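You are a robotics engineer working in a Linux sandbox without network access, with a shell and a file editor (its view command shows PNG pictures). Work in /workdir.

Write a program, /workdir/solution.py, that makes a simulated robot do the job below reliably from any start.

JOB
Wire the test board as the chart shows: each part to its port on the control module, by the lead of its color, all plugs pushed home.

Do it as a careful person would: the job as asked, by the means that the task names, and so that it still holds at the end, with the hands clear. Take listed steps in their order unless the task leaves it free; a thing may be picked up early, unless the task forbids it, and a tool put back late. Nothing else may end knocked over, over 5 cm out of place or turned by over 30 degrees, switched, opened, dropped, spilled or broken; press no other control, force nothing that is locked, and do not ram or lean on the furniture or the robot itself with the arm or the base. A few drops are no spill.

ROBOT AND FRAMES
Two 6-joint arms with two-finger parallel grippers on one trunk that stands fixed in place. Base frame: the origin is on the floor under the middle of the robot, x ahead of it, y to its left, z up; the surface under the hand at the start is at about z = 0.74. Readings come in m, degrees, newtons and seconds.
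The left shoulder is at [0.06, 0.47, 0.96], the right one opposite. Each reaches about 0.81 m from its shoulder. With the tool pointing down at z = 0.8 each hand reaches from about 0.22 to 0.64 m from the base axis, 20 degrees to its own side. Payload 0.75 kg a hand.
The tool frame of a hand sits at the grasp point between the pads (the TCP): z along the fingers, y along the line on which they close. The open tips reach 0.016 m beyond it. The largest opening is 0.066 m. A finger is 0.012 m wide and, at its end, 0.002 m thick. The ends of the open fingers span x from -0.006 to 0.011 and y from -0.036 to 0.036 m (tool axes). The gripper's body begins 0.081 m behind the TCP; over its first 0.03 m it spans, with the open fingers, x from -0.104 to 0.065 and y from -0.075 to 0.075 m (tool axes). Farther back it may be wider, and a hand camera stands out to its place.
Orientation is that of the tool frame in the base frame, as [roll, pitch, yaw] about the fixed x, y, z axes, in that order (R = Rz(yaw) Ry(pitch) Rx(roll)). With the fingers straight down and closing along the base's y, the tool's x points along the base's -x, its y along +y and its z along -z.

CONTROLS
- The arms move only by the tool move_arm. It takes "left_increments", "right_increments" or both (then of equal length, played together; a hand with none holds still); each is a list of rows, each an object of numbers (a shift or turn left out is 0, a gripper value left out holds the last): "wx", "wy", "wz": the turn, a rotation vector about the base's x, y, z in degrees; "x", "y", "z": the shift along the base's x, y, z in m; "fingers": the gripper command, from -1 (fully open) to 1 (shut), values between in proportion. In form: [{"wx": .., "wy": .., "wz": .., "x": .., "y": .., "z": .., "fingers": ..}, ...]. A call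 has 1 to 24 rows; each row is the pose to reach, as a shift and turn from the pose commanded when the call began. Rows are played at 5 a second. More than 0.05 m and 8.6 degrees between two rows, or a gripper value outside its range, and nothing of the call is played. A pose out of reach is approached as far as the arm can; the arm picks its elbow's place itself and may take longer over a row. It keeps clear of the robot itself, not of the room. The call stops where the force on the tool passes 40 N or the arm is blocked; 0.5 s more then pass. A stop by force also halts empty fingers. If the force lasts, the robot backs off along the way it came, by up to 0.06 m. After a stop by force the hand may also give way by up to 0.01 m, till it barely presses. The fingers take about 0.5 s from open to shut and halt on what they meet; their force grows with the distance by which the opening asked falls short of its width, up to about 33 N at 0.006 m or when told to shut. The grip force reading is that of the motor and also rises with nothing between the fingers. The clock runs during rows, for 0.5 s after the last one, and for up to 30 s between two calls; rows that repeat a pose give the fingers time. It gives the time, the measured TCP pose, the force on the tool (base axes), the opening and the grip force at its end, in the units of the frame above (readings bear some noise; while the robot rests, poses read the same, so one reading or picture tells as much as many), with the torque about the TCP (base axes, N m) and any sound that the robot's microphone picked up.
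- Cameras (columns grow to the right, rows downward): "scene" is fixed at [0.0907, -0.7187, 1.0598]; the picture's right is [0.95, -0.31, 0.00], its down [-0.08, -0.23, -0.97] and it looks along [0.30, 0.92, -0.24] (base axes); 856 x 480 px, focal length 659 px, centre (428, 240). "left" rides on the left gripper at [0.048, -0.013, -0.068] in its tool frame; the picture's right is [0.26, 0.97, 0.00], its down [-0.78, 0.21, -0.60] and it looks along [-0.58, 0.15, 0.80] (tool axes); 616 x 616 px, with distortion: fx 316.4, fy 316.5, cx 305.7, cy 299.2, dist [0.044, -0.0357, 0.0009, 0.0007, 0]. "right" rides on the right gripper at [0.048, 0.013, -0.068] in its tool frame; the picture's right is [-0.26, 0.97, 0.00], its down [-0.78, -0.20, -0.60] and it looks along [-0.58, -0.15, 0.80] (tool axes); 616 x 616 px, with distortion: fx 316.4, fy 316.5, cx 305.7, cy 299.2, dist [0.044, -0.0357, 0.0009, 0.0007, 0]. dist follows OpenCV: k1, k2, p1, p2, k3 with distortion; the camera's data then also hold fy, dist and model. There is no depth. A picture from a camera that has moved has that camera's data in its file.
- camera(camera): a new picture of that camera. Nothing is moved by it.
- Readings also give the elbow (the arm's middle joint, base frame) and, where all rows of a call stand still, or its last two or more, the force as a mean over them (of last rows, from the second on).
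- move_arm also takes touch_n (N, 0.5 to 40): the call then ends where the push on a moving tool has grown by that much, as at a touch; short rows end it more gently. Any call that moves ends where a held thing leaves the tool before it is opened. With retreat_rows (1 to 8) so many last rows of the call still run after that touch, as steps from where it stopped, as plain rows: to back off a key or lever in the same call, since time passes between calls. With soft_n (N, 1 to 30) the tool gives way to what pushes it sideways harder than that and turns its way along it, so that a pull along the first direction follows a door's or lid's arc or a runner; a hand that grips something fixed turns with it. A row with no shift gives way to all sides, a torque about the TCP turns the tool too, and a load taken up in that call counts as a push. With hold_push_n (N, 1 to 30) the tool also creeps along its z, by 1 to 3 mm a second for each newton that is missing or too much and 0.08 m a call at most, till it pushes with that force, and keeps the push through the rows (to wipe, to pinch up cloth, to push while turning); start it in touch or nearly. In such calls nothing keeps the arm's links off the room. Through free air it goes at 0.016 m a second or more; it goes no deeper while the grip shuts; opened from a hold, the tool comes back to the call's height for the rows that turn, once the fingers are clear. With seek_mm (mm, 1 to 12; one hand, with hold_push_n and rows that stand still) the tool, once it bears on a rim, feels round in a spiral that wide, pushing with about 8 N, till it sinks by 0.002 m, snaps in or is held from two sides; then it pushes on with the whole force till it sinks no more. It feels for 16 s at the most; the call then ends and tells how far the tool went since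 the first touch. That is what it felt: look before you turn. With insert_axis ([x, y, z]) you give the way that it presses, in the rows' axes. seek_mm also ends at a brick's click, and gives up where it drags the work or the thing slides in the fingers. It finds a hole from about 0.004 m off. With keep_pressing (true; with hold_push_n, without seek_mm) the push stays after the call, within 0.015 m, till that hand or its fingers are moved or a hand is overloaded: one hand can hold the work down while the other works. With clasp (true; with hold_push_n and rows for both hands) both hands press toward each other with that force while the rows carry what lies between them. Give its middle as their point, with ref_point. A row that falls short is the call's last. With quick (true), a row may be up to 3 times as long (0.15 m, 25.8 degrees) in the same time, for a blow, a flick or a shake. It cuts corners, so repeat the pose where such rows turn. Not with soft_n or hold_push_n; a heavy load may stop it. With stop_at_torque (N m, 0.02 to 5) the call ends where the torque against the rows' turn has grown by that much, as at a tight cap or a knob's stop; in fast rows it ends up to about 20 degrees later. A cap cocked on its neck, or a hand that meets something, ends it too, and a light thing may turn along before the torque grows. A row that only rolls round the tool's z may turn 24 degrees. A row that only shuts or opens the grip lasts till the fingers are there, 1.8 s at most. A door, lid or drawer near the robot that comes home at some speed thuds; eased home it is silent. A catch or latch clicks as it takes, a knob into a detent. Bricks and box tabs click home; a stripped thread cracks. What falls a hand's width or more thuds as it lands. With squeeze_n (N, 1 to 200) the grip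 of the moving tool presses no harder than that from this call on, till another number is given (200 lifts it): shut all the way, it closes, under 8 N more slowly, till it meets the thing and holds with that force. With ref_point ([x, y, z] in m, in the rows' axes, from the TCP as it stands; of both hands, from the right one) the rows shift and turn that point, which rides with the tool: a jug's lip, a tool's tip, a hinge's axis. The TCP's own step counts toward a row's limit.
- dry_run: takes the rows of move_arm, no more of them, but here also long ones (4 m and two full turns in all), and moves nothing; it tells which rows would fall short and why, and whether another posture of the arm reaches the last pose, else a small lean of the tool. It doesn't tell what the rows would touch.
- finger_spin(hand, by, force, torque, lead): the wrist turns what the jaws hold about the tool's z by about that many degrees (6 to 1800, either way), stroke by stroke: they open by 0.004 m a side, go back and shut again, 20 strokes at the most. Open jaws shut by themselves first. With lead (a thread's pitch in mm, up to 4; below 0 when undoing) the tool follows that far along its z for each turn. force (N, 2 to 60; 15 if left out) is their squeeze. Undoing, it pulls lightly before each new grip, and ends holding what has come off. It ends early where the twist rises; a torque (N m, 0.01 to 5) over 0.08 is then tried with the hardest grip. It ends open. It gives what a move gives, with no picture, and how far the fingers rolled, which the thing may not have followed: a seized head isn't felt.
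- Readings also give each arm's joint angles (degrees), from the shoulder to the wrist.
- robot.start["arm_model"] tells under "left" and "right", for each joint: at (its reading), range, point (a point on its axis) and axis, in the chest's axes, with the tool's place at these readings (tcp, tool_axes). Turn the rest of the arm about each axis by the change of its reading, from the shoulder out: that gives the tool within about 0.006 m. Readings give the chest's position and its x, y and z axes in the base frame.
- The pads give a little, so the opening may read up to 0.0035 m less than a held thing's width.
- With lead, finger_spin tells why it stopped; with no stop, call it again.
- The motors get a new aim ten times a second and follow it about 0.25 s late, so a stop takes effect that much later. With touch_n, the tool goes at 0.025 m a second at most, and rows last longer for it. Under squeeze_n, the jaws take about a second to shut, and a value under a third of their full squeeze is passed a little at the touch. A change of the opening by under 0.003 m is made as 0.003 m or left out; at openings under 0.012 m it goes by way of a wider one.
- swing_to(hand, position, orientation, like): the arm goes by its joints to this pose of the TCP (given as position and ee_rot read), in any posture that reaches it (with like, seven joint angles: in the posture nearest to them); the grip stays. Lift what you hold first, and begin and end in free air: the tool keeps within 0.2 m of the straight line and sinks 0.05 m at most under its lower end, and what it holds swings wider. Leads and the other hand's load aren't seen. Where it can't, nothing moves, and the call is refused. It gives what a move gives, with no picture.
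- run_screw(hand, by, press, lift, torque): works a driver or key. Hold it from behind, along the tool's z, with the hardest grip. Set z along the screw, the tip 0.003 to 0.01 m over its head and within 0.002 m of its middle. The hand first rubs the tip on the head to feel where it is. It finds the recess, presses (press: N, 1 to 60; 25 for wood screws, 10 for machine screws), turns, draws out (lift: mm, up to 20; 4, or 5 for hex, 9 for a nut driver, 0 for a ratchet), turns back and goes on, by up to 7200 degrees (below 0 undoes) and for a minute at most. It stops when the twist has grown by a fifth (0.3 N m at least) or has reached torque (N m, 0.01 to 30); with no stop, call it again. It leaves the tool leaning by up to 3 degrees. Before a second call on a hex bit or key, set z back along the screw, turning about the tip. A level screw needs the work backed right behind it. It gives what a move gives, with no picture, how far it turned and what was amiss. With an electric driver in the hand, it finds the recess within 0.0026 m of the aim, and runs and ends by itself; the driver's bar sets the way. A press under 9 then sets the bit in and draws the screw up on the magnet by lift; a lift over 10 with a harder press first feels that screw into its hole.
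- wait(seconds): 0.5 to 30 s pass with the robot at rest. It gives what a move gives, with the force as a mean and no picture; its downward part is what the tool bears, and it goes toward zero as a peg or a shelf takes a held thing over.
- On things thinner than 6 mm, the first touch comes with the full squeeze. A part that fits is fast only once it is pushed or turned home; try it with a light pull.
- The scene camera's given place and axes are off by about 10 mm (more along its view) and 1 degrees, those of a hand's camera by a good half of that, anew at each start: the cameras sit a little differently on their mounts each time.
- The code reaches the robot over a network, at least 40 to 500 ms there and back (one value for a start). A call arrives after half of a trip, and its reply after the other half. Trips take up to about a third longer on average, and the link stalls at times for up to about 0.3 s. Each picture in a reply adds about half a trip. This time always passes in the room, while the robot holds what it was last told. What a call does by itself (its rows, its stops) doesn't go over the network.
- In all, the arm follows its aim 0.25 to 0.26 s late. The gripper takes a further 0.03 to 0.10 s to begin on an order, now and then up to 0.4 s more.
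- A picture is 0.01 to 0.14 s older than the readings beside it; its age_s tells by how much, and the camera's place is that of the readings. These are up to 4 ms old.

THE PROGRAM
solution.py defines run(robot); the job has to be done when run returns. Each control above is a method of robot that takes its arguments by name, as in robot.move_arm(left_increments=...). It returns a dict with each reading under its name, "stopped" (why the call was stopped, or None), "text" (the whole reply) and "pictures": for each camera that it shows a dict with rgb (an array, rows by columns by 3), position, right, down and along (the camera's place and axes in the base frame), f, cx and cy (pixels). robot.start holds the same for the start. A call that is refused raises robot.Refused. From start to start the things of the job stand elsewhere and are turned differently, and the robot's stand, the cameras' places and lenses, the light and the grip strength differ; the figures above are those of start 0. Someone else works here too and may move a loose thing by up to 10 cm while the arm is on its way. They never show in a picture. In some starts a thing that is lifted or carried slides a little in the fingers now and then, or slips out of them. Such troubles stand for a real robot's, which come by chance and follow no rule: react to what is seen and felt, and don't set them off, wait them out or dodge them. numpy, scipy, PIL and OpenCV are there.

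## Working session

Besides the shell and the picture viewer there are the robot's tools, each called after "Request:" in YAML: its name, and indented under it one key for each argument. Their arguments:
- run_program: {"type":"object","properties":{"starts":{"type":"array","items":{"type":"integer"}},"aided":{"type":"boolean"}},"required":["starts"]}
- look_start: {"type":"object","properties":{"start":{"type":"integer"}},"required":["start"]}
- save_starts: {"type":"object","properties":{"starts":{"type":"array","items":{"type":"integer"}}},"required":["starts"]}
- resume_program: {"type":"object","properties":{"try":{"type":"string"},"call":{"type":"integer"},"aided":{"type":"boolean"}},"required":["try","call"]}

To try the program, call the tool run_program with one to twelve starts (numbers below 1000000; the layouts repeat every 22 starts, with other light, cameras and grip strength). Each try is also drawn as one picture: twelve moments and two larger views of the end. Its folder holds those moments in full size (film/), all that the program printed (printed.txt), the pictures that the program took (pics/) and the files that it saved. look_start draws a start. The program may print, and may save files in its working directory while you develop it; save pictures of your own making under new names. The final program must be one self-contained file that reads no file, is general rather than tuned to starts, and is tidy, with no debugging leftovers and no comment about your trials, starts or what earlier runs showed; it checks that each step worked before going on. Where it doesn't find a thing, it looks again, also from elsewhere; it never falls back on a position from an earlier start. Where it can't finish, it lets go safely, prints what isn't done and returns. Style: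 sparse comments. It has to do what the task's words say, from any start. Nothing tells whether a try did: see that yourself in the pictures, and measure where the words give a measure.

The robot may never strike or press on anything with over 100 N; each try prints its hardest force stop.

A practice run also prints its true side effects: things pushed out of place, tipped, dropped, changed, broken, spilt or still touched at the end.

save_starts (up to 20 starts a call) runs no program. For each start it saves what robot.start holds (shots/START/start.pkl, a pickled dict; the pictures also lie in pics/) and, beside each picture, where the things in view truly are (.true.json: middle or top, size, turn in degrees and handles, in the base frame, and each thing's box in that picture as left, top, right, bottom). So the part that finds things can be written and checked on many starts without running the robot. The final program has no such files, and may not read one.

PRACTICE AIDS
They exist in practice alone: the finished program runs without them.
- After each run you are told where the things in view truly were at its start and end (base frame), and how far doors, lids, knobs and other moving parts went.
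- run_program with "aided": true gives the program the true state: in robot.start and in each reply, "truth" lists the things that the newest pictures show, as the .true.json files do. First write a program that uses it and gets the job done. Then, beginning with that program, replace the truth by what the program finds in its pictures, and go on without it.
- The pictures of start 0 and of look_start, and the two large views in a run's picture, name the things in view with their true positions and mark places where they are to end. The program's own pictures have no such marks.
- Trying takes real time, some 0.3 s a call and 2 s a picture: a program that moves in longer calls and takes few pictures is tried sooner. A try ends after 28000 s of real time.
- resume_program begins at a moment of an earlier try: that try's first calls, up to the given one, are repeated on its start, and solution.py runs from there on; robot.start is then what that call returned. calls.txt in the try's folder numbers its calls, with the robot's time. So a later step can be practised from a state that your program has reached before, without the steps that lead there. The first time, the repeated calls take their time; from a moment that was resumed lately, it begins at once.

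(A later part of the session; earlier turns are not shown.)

```bash
cd /workdir; grep -v -E '^(left|right)_|^chest|^t:|^stops|joints allow' runs/009_start0/printed.txt | cut -c1-330
```

```text
   [call 3 pic 0 left]
   [call 5 pic 1 left]
   [call 7 pic 2 left]
   [call 10 pic 3 right]
   [call 12 pic 4 right]
   [call 14 pic 5 right]
board [0.49 0.12 0.77 0.  ]
===== left green 1 port 2 22 30 4 (0, 0)
   [call 17 pic 6 left]
plugs [array([ -1.5 ,  -1.63,  95.34, 372.34, 329.62, 742.49])]
   [call 19 pic 7 left]
hover 0.97 True [0.64 0.1  0.91 0.74 0.02 1.35]
  miss [ 0.07 -0.05 -0.3   2.51  2.15  0.62]
   [call 21 pic 8 left]
hover 0.86 True [0.28 0.38 0.03 0.06 0.01 0.33]
  miss [-0.16 -0.21  0.04  2.05  0.12  0.74]
grip 0.0167 33.0
   [call 25 pic 9 left]
inhand 0.67 [(46, 80), (21, 21), (8, 11)] [-0.29 -0.67 -0.14  1.37  0.29  1.06]
   [call 27 pic 10 left]
inhand 0.8 [(59, 80), (21, 21), (10, 11)] [-0.44 -0.43  0.28  0.98  0.28  1.36]
board (129, 0.84, (15, 24)) plug in socket frame [ -0.31   0.26   0.23 -33.9    0.8   -1.96]
  miss [-0.05  0.25  0.2   1.77 -1.54  1.33]
   [call 29 pic 11 left]
inhand 0.77 [(55, 80), (21, 21), (9, 10)] [-0.52 -0.38  0.21  0.89  0.22  1.42]
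board (150, 0.82, (14, 14)) plug in socket frame [ -0.19   0.78   0.14 -20.45  -1.34   1.83]
  miss [ 0.12 -0.29  0.16 -0.46  0.32 -0.34]
   [call 31 pic 12 left]
inhand 0.79 [(57, 80), (21, 21), (10, 10)] [-0.48 -0.4   0.24  0.97  0.26  1.37]
board (147, 0.8, (10, 10)) plug in socket frame [  0.1   -0.29   0.13 -13.51   0.35   0.13]
   [call 32] stopped in row 3 (left hand): the force on the tool passed its limit at 40 N (the readings are from after the stop); the commanded pose is now the measured one t: 68.7 left_position: [0.4783, 0.1533, 0.7922] left_ee_rot: [178.8, 21.5, 173.3] left_ft_force: [-0.9, -1.0, 5.1] left_mean force: [-15.45, 8.17, 6.34] left
the left tool went since the first touch: [0.0101, 0.0012, 0.0001]
heard: snap
stopped in row 3 (left hand): the force on the tool passed its limit at 40 N (the readings are from after the stop); the commanded pose is now the measured one
by joints [ 0.98  3.03 -0.77  1.32  0.11 -1.64]
   [call 33 pic 13 left]
inhand 0.67 [(54, 80), (21, 21), (0, 11)] [-1.27 -3.77  0.43  0.55  0.29  2.6 ]
seen [ 0.16 -0.39 -0.67  0.55 -0.17 -0.3 ]
   [call 35 pic 14 left]
   [call 37 pic 15 left]
   [call 39 pic 16 left]
[{'name': 'green plug', 'centre': [0.491, 0.16, 0.78], 'size': [0.018, 0.016, 0.038], 'yaw': -91.0, 'tilt': 92, 'foot_top_z': [0.771, 0.788]}, {'name': 'green plug', 'centre': [0.419, -0.095, 0.749], 'size': [0.018, 0.016, 0.038], 'yaw': -169.0, 'tilt': 90, 'foot_top_z': [0.74, 0.758]}] [487.34 162.9  773.61]
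===== right green -1 wash motor 22 30 4 (0, 0)
   [call 42 pic 17 right]
plugs [array([  0.05,  -0.5 , -84.74, 410.83, -99.73, 742.89])]
   [call 44 pic 18 right]
hover 0.52 False [ 0.16 -0.34 -3.12  2.26 -4.21 -4.44]
  miss [-0.07  0.17  0.35 -0.55 -1.86  1.  ]
   [call 46 pic 19 right]
hover 0.5 False [-0.37  1.49  1.22  0.7   3.49  1.83]
  miss [ 0.24  0.25  0.29  1.92 -0.33  3.41]
grip 0.0149 33.4
   [call 50 pic 20 right]
inhand 0.58 [(54, 80), (10, 21), (1, 12)] [-0.69 -6.08  1.57  4.81 -0.3   0.07]
   [call 52 pic 21 right]
inhand 0.51 [(47, 81), (7, 21), (5, 13)] [-1.22 -8.09  0.66  4.93 -0.38  0.31]
board (112, 0.89, (27, 30)) plug in socket frame [ -0.35  -1.31  -0.69 -32.26  -0.85  -3.84]
  miss [-0.05 -0.01  0.03 -1.83 -0.44 -0.29]
   [call 54 pic 22 right]
inhand 0.56 [(52, 81), (7, 21), (5, 13)] [-1.02 -8.17 -0.12  4.98 -0.74  0.34]
board (133, 0.84, (23, 30)) plug in socket frame [ -0.52  -0.26  -1.28 -24.01  -1.05  -0.45]
  miss [-0.01  0.12 -0.25 -1.7  -1.37 -0.1 ]
   [call 56 pic 23 right]
inhand 0.63 [(60, 81), (7, 21), (5, 13)] [-0.57 -8.63 -1.3   5.67 -1.4  -0.13]
board (154, 0.9, (13, 13)) plug in socket frame [  0.55   0.01  -1.28 -14.6   -2.61  -0.6 ]
the right tool went since the first touch: [0.0019, -0.0008, 0.0005]
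by joints [-0.64  3.51  1.87 -0.02  4.49 -5.11]
   [call 58 pic 24 right]
inhand 0.61 [(58, 81), (8, 21), (4, 13)] [-1.05 -9.42 -1.44  3.15 -1.35  0.39]
seen [-1.12  2.79  1.75 -2.71  4.14 -4.01]
   [call 60 pic 25 right]
   [call 62 pic 26 right]
   [call 63] stopped in row 4 (right hand): the force on the tool passed its limit at 40 N (the readings are from after the stop); the commanded pose is now the measured one t: 131.8 left_position: [0.3346, 0.4517, 1.0051] left_ee_rot: [179.1, 3.8, 175.3] left_ft_force: [1.6, 1.1, 0.0] left_ft_torque: [-0.02, -0.01, 0.03] left_o
   [call 64 pic 27 right]
[{'name': 'green plug', 'centre': [0.491, 0.16, 0.78], 'size': [0.018, 0.016, 0.038], 'yaw': -89.0, 'tilt': 91, 'foot_top_z': [0.771, 0.788]}, {'name': 'green plug', 'centre': [0.424, -0.144, 0.748], 'size': [0.018, 0.016, 0.038], 'yaw': -161.0, 'tilt': 90, 'foot_top_z': [0.74, 0.756]}] [492.69 -84.11 773.  ]
===== left red 1 heater 12 30 4 (2, 0)
   [call 67 pic 28 left]
plugs [array([  0.85,  -0.13,  88.38, 317.54, 408.91, 742.6 ])]
   [call 69 pic 29 left]
hover 0.95 True [ 0.73  0.62  0.07  0.97 -1.04  1.14]
  miss [ 0.16  0.26 -0.14  2.68  0.22  2.69]
   [call 71 pic 30 left]
hover 0.88 True [ 0.55  0.17 -0.24  0.41  0.04  0.45]
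  miss [ 0.31 -0.28  0.23 -0.4   1.91 -1.72]
grip 0.0169 32.8
   [call 75 pic 31 left]
inhand 0.74 [(55, 80), (16, 21), (13, 13)] [ 0.44  0.44  0.38 -0.89  0.3   2.01]
   [call 77 pic 32 left]
inhand 0.71 [(56, 80), (21, 21), (5, 14)] [ 0.51 -0.68  0.55 -0.92  0.38  2.12]
board None plug in socket frame [  0.53  -1.57   0.43 -37.15   5.59  -2.33]
  miss [-0.37 -0.02 -0.04  2.81 -2.26  1.83]
   [call 79 pic 33 left]
inhand 0.77 [(59, 80), (21, 21), (9, 14)] [ 0.61 -1.02  0.66 -0.84  0.47  2.12]
board (92, 0.78, (17, 19)) plug in socket frame [  0.05   0.14   0.03 -18.5    0.22   0.82]
  miss [ 0.06  0.15 -0.13 -0.95  0.57 -0.44]
   [call 81 pic 34 left]
inhand 0.74 [(54, 80), (21, 21), (9, 13)] [ 0.44 -0.12  0.61 -0.95  0.38  2.05]
board (89, 0.75, (10, 12)) plug in socket frame [ -0.     1.13  -0.12 -14.17   2.17  -0.41]
   [call 82] stopped in row 3 (left hand): it sank and bears again, or is held from two sides; the commanded pose is now the measured one t: 166.8 left_position: [0.4864, 0.3424, 0.7913] left_ee_rot: [180.0, 10.6, 174.5] left_ft_force: [-1.2, -0.9, 5.7] left_mean force: [-14.66, 2.77, 5.61] left_ft_torque: [-0.04, -0.15, 0.06] l
the left tool went since the first touch: [0.0073, -0.0004, -0.0002]
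heard: snap
stopped in row 3 (left hand): it sank and bears again, or is held from two sides; the commanded pose is now the measured one
by joints [ 0.59  5.23 -0.03  2.27 -0.26 -2.19]
   [call 83 pic 35 left]
inhand 0.71 [(62, 81), (21, 21), (0, 15)] [-0.27 -4.07  0.7  -1.47  0.45  3.19]
seen [-0.1   1.33  0.13  1.72 -0.51 -0.75]
   [call 85 pic 36 left]
   [call 87 pic 37 left]
   [call 89 pic 38 left]
[{'name': 'red plug', 'centre': [0.491, 0.345, 0.78], 'size': [0.018, 0.016, 0.038], 'yaw': -90.0, 'tilt': 90, 'foot_top_z': [0.772, 0.788]}, {'name': 'red plug', 'centre': [0.308, 0.036, 0.748], 'size': [0.018, 0.016, 0.038], 'yaw': 179.0, 'tilt': 90, 'foot_top_z': [0.74, 0.756]}] [486.83 350.42 773.29]
===== left blue 1 inlet valve 15 20 4 (0, 2)
   [call 91 pic 39 left]
plugs [array([ -0.95,  -1.95,  90.46, 361.34, 250.92, 742.55])]
   [call 93 pic 40 left]
hover 0.94 True [0.2  1.04 0.32 1.01 0.4  0.25]
  miss [ 0.1  -0.03  0.19  0.5   0.06  1.52]
   [call 95 pic 41 left]
hover 0.82 True [ 0.32  0.74 -0.21  0.13 -0.16  0.02]
  miss [ 0.14 -0.07  0.12  0.64  0.2  -1.66]
grip 0.0169 33.1
   [call 99 pic 42 left]
inhand 0.7 [(48, 80), (21, 21), (11, 13)] [ 0.75 -0.31  0.06  0.77  0.11  1.82]
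   [call 101 pic 43 left]
inhand 0.68 [(48, 80), (21, 21), (9, 13)] [ 0.17 -0.39  0.54  0.99  0.32  1.64]
board (87, 0.82, (24, 24)) plug in socket frame [ -0.97  -0.38   1.07 -32.76   1.31  -0.36]
  miss [-0.11 -0.05 -0.13  0.45 -0.15  0.55]
   [call 103 pic 44 left]
inhand 0.69 [(48, 80), (21, 21), (10, 13)] [ 0.02 -0.65  0.44  1.04  0.29  1.7 ]
board (96, 0.84, (18, 18)) plug in socket frame [ -0.    -0.28   0.01 -22.58  -0.79   3.2 ]
  miss [ 0.07  0.06 -0.21  0.75 -0.03  0.09]
   [call 105 pic 45 left]
inhand 0.66 [(43, 80), (21, 21), (11, 13)] [ 0.52 -0.22  0.59  0.95  0.38  1.53]
board (94, 0.75, (0, 0)) plug in socket frame [  0.6    0.36  -0.   -13.14  -0.05   2.77]
   [call 106] stopped in row 3 (left hand): it sank and bears again, or is held from two sides; the commanded pose is now the measured one t: 207.1 left_position: [0.4781, 0.2603, 0.7945] left_ee_rot: [179.7, 13.1, 174.7] left_ft_force: [-3.1, 1.9, 3.6] left_mean force: [-14.97, 4.79, 4.51] left_ft_torque: [-0.22, -0.29, 0.04] l
the left tool went since the first touch: [0.0056, 0.0, 0.0008]
stopped in row 3 (left hand): it sank and bears again, or is held from two sides; the commanded pose is now the measured one
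by joints [ 1.39  4.88  0.4  -3.15 -0.09  0.83]
   [call 107 pic 46 left]
inhand 0.63 [(52, 80), (19, 21), (0, 12)] [-0.36  1.22  0.84  0.93  0.55  0.93]
seen [ 0.54  6.31  0.78 -3.28 -0.16  0.16]
   [call 109 pic 47 left]
   [call 111 pic 48 left]
   [call 113 pic 49 left]
[{'name': 'blue plug', 'centre': [0.487, 0.265, 0.781], 'size': [0.018, 0.016, 0.038], 'yaw': -90.0, 'tilt': 87, 'foot_top_z': [0.772, 0.79]}, {'name': 'blue plug', 'centre': [0.337, -0.057, 0.748], 'size': [0.018, 0.016, 0.038], 'yaw': -177.0, 'tilt': 90, 'foot_top_z': [0.74, 0.756]}] [488.32 270.35 773.37]
   [call 115 pic 50 scene]
```

View /workdir/runs/009_start0/film.png

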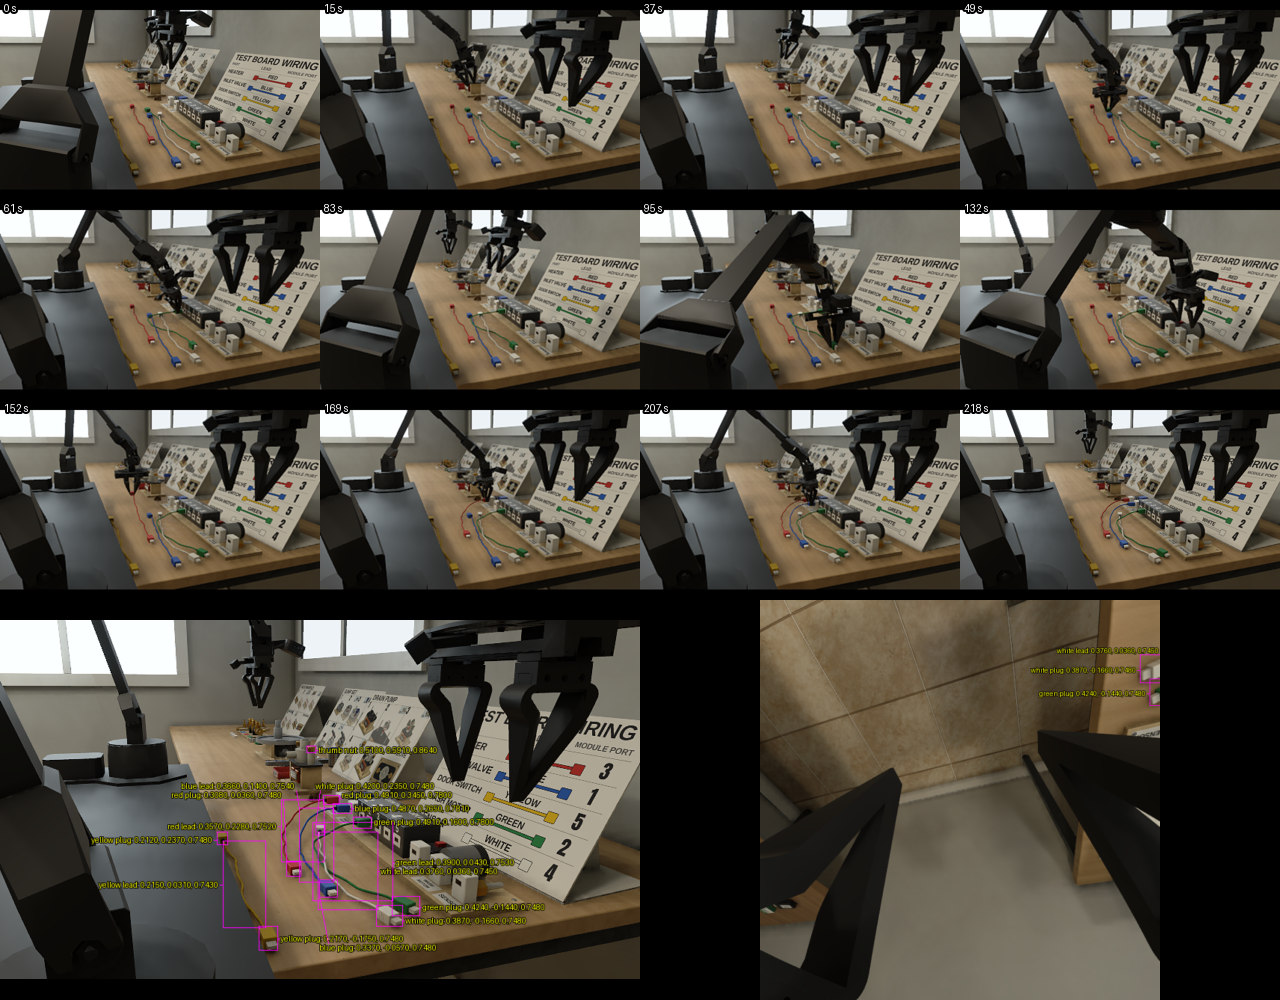

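```bash
cd /workdir; ls; wc -l src/* tmp/*.py
```

```text
__pycache__
pics
runs
shots
solution.py
src
start0
tmp
  108 src/a_geom.py
  176 src/b_edges.py
  167 src/c_models.py
  135 src/d_plugs.py
  101 src/e_arm.py
   71 src/f_room.py
   16 tmp/a.py
   13 tmp/b.py
  104 tmp/ba.py
   19 tmp/cal1.py
   14 tmp/cal2.py
   25 tmp/core.py
   47 tmp/fing.py
   48 tmp/fing2.py
   18 tmp/hooks.py
   37 tmp/kin.py
   35 tmp/lag.py
    6 tmp/mont.py
   14 tmp/mont2.py
   36 tmp/pg.py
   19 tmp/u.py
   19 tmp/x_cal.py
   67 tmp/x_ins.py
   31 tmp/xlib.py
 1326 total
```

```bash
cd /workdir; cat src/a_geom.py src/b_edges.py
```

```text
import itertools

import cv2
import numpy as np
from scipy.ndimage import gaussian_filter1d, map_coordinates
from scipy.optimize import least_squares
from scipy.spatial.transform import Rotation

MM = 0.001
DEG = np.pi / 180
TABLE = 0.74


# ---------------------------------------------------------------- poses

def pose(R=np.eye(3), p=(0, 0, 0)):
    T = np.eye(4)
    T[:3, :3], T[:3, 3] = R, p
    return T


def shift(x=0.0, y=0.0, z=0.0):
    return pose(p=(x, y, z))


def turn(axis, angle):
    i, j = {"x": (1, 2), "y": (2, 0), "z": (0, 1)}[axis]
    T = np.eye(4)
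    T[i, i] = T[j, j] = np.cos(angle)
    T[j, i], T[i, j] = np.sin(angle), -np.sin(angle)
    return T


def twist(v):
    return pose(Rotation.from_rotvec(v[:3]).as_matrix(), v[3:])


def untwist(T):
    return np.r_[Rotation.from_matrix(T[:3, :3]).as_rotvec(), T[:3, 3]]


def inv(T):
    return pose(T[:3, :3].T, -T[:3, :3].T @ T[:3, 3])


def apply(T, X):
    return np.asarray(X, float) @ T[:3, :3].T + T[:3, 3]


def gap(A, B):
    """Turn and shift from pose B to pose A, in the axes that both are given in."""
    return np.r_[Rotation.from_matrix(A[:3, :3] @ B[:3, :3].T).as_rotvec(), A[:3, 3] - B[:3, 3]]


def moved(T, v):
    return pose(Rotation.from_rotvec(v[:3]).as_matrix() @ T[:3, :3], T[:3, 3] + v[3:])


def heading(T):
    return np.arctan2(T[1, 0], T[0, 0])


def wrap(a):
    return (a + np.pi) % (2 * np.pi) - np.pi


def norm(v):
    return float(np.linalg.norm(v))


def flat(x, y, z, yaw):
    return shift(x, y, z) @ turn("z", yaw)


def tilted(tilt):
    """The tool pointing down and leaning forward, its camera behind it."""
    return turn("y", np.pi - tilt)


# ---------------------------------------------------------------- arm kinematics

SHOULDER = {"left": np.array([0.06, 0.47, 0.96]), "right": np.array([0.06, -0.47, 0.96])}
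UPPER, FORE, HAND = 0.3059, 0.3, 0.2


def forward(side, q):
    return (pose(p=SHOULDER[side]) @ turn("z", q[0]) @ turn("y", q[1]) @ shift(z=UPPER)
            @ turn("y", q[2] - np.pi / 2) @ shift(FORE) @ turn("x", q[3]) @ turn("y", q[4])
            @ turn("x", q[5]) @ shift(HAND) @ turn("y", np.pi / 2))


def inverse(side, T):
    d = T[:3, 3] - HAND * T[:3, 2] - SHOULDER[side]
    reach = np.clip(norm(d), 0.05, UPPER + FORE - 1e-5)
    lean = np.arctan2(np.hypot(d[0], d[1]), d[2]) - np.arccos(
        (UPPER ** 2 + reach ** 2 - FORE ** 2) / (2 * UPPER * reach))
    bend = np.arccos((reach ** 2 - UPPER ** 2 - FORE ** 2) / (2 * UPPER * FORE))
    yaw = np.arctan2(d[1], d[0])
    M = inv(turn("z", yaw) @ turn("y", lean + bend - np.pi / 2)) @ T @ turn("y", -np.pi / 2)
    roll, pitch = np.arctan2(M[1, 0], -M[2, 0]), np.arccos(np.clip(M[0, 0], -1, 1))
    N = inv(turn("x", roll) @ turn("y", pitch)) @ M
    return np.array([yaw, lean, bend, roll, pitch, np.arctan2(N[2, 1], N[1, 1])])


def jacobian(side, q):
    T = forward(side, q)
    return np.array([gap(forward(side, q + 1e-5 * e), T) / 1e-5 for e in np.eye(6)]).T


# ---------------------------------------------------------------- pictures and edge fitting

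class View:
    """One picture. T is the camera's pose in the room, as well as it is known."""

    def __init__(self, picture, gains=(1, 1, 1)):
        self.rgb = picture["rgb"].astype(np.float32) * np.float32(gains)
        self.size = np.array(self.rgb.shape[1::-1])
        self.focal = np.array([picture["f"], picture.get("fy", picture["f"])])
        self.centre = np.array([picture["cx"], picture["cy"]])
        self.dist = np.array(picture.get("dist", np.zeros(5)), float)
        axes = np.array([picture["right"], picture["down"], picture["along"]]).T
        self.T = pose(Rotation.from_matrix(axes).as_matrix(), picture["position"])
        self.blocked = np.zeros(self.rgb.shape[:2], np.uint8)

    def pixels(self, X):
        """Pixels of points given in the camera's frame."""
        n = np.clip(X[..., :2] / np.maximum(X[..., 2:], 1e-3), -1.25, 1.25)
        x, y = n[..., 0], n[..., 1]
        k1, k2, p1, p2 = self.dist[:4]
        r = x * x + y * y
        gain = 1 + k1 * r + k2 * r * r
        n = np.stack([x * gain + 2 * p1 * x * y + p2 * (r + 2 * x * x),
                      y * gain + p1 * (r + 2 * y * y) + 2 * p2 * x * y], -1)
        return n * self.focal + self.centre

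    def rays(self, pixels):
        K = np.array([[self.focal[0], 0, self.centre[0]], [0, self.focal[1], self.centre[1]], [0, 0, 1]])
        n = cv2.undistortPoints(np.array(pixels, float).reshape(-1, 1, 2), K, self.dist).reshape(-1, 2)
        return np.c_[n, np.ones(len(n))]

    def on_level(self, pixels, z):
        d = self.rays(pixels) @ self.T[:3, :3].T
        return self.T[:3, 3] + d * ((z - self.T[2, 3]) / np.minimum(d[:, 2:], -1e-3))

    def sees(self, pixels, margin=4):
        inside = np.all((pixels > margin) & (pixels < self.size - 1 - margin), -1)
        return inside & (nearest(self.blocked, pixels) == 0)

    def hull(self, X, grow=0):
        """Mask of the convex body with these corners (camera frame)."""
        mask = np.zeros(self.rgb.shape[:2], np.uint8)
        outline = cv2.convexHull(np.round(self.pixels(X)).astype(np.int32))
        cv2.fillConvexPoly(mask, outline, 1)
        if grow:
            cv2.polylines(mask, [outline], True, 1, 2 * grow)
        return mask


def disc(radius):
    return cv2.getStructuringElement(cv2.MORPH_ELLIPSE, (2 * radius + 1, 2 * radius + 1))


def nearest(image, pixels):
    u = np.clip(np.round(pixels[..., 0]).astype(int), 0, image.shape[1] - 1)
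    v = np.clip(np.round(pixels[..., 1]).astype(int), 0, image.shape[0] - 1)
    return image[v, u]


def sample(images, layer, pixels):
    layer = np.broadcast_to(layer[:, None], pixels.shape[:2])
    return map_coordinates(images, [layer, pixels[..., 1], pixels[..., 0]], order=1, mode="nearest")


def edge(a, b, bright, trim=1.0, step=1.5, swell=0.0, weight=1.0, group=0, layer=0):
    """Points on an edge from a to b (mm), as rows: place, direction, way to the bright side, and the rest.

    `swell` is the radius of a rounded edge, `layer` the image in which it shows.
    """
    a, b = np.array(a, float), np.array(b, float)
    along = (b - a) / norm(b - a)
    length = norm(b - a) - 2 * trim
    return [np.r_[(a + along * (trim + s)) * MM, along, bright, swell * MM, weight, group, layer]
            for s in np.linspace(0, length, max(2, int(length / step) + 1))]


def project_edges(view, edges, T):
    """Pixels and unit normals (toward the bright side) of model edges, and which are in view."""
    X = apply(T, edges[:, :3])
    u = view.pixels(X)
    along = view.pixels(X + 1e-4 * edges[:, 3:6] @ T[:3, :3].T) - u
    n = along[:, ::-1] * [-1, 1] / (np.linalg.norm(along, axis=1, keepdims=True) + 1e-12)
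    bright = view.pixels(X + 1e-4 * edges[:, 6:9] @ T[:3, :3].T) - u
    n *= np.where((bright * n).sum(1) < 0, -1, 1)[:, None]
    u = u - n * (edges[:, 9] * view.focal[0] / np.linalg.norm(X, axis=1)
                 * (1 + ((X[:, :2] * n).sum(1) / X[:, 2]) ** 2) ** 0.5
                 * np.linalg.norm(X, axis=1) / X[:, 2])[:, None]
    return u, n, (X[:, 2] > 0.02) & view.sees(u)


def find_edges(images, layer, u, n, radius, contrast):
    """Offset of the steepest rise along each normal, and whether it is a clear one."""
    s = np.arange(-radius - 2.5, radius + 2.51, 0.5)
    line = u[:, None] + n[:, None] * s[:, None]
    side = (n[:, ::-1] * [-1, 1])[:, None]
    profile = sum(sample(images, layer, line + k * side) for k in (-1, 0, 1)) / 3
    rise = 2 * gaussian_filter1d(profile, 1.6, axis=1, order=1, mode="nearest")[:, 4:-4]
    s, rows = s[4:-4], np.arange(len(u))
    peak = np.zeros(rise.shape, bool)
    peak[:, 1:-1] = (rise[:, 1:-1] >= rise[:, :-2]) & (rise[:, 1:-1] >= rise[:, 2:])
    j = np.clip((rise * peak * np.exp(-0.7 * (s / radius) ** 2)).argmax(1), 1, len(s) - 2)
    a, b, c = rise[rows, j - 1], rise[rows, j], rise[rows, j + 1]
    offset = s[j] + 0.25 * np.clip((a - c) / np.minimum(a - 2 * b + c, -1e-9), -2, 2)
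    return offset, peak[rows, j] & (b > contrast)


def slopes(view, images, blur=1.5):
    return np.array([np.dstack(np.gradient(cv2.GaussianBlur(image, (0, 0), blur))[::-1])
                     for image in images]) * (view.blocked == 0)[..., None]


def edge_score(slope, edges, u, n, cap):
    """How well the edges, at each of several sets of pixels u, lie on rises of the picture."""
    x = np.clip(np.round(u[..., 0]).astype(int), 0, slope.shape[2] - 1)
    y = np.clip(np.round(u[..., 1]).astype(int), 0, slope.shape[1] - 1)
    return np.clip((slope[edges[:, 12].astype(int), y, x] * n).sum(-1), -cap, cap) @ edges[:, 10]


def slide_edges(view, slope, edges, T, radius, cap):
    """The pose, turned about the camera, at which the model's edges lie best on the picture's."""
    u, n, seen = project_edges(view, edges, T)
    if seen.sum() < 5:
        return T
    steps = np.arange(-radius, radius + 1, 1 if radius < 12 else 2)
    shifts = np.array(list(itertools.product(steps, steps)), float)
    score = edge_score(slope, edges[seen], u[seen] + shifts[:, None], n[seen], cap)
    best = shifts[(score * (1 - 0.15 * (shifts ** 2).sum(1) / radius ** 2)).argmax()]
    middle = u[seen].mean(0)
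    a, b = (r / norm(r) for r in view.rays([middle, middle + best]))
    return twist(np.r_[np.cross(a, b), 0, 0, 0]) @ T


class Fit:
    """Pose T of an edge model in the camera's frame, fitted to a picture.

    The prior pose holds to within `spread` (turns about `pivot` and shifts, in the model's axes).
    """

    def __init__(self, view, images, model, prior, spread, radii, contrast, start=None, pivot=(0, 0, 0)):
        self.T = prior if start is None else start
        self.share, self.count, self.info = 0.0, 0, np.zeros((6, 6))
        self.edges, self.good = np.zeros((0, 13)), np.zeros(0, bool)
        to_pivot = self.to_pivot = pose(p=pivot)
        stiffness = np.diag(1 / np.asarray(spread, float) ** 2)
        for radius in radii:
            edges = model(self.T)
            u, n, seen = project_edges(view, edges, self.T)
            if seen.sum() < 6:
                self.share, self.count = 0.0, 0
                return
            edges, u, n = edges[seen], u[seen], n[seen]
            offset, clear = find_edges(images, edges[:, 12], u, n, radius, contrast)
            frame = self.T @ to_pivot
            X = edges[:, :3] - pivot
            base = view.pixels(apply(frame, X))
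            J = np.array([((view.pixels(apply(frame @ twist(1e-6 * e), X)) - base) * n).sum(1)
                          for e in np.eye(6)]).T / 1e-6
            away = untwist(inv(prior @ to_pivot) @ frame)
            step = np.zeros(6)
            scale = max(0.5, radius / 4)
            for k in (3, 2, 1.5, 1, 1, 1):
                error = offset - J @ step
                weight = clear * edges[:, 10] / (1 + (error / (k * scale)) ** 2) ** 2 / (2 * scale) ** 2
                self.info = J.T @ (J * weight[:, None])
                step = np.linalg.solve(self.info + stiffness, J.T @ (weight * offset) - stiffness @ away)
            self.T = frame @ twist(step) @ inv(to_pivot)
            self.edges, self.good = edges, clear & (np.abs(offset - J @ step) < 1.0)
            self.count = int(self.good.sum())
            self.share = float(np.average(self.good, weights=edges[:, 10]))

    def share_of(self, group):
        """How many of a group's points were found, and how many are in view."""
        mine = self.edges[:, 11] == group
        return int(self.good[mine].sum()), int(mine.sum())
```

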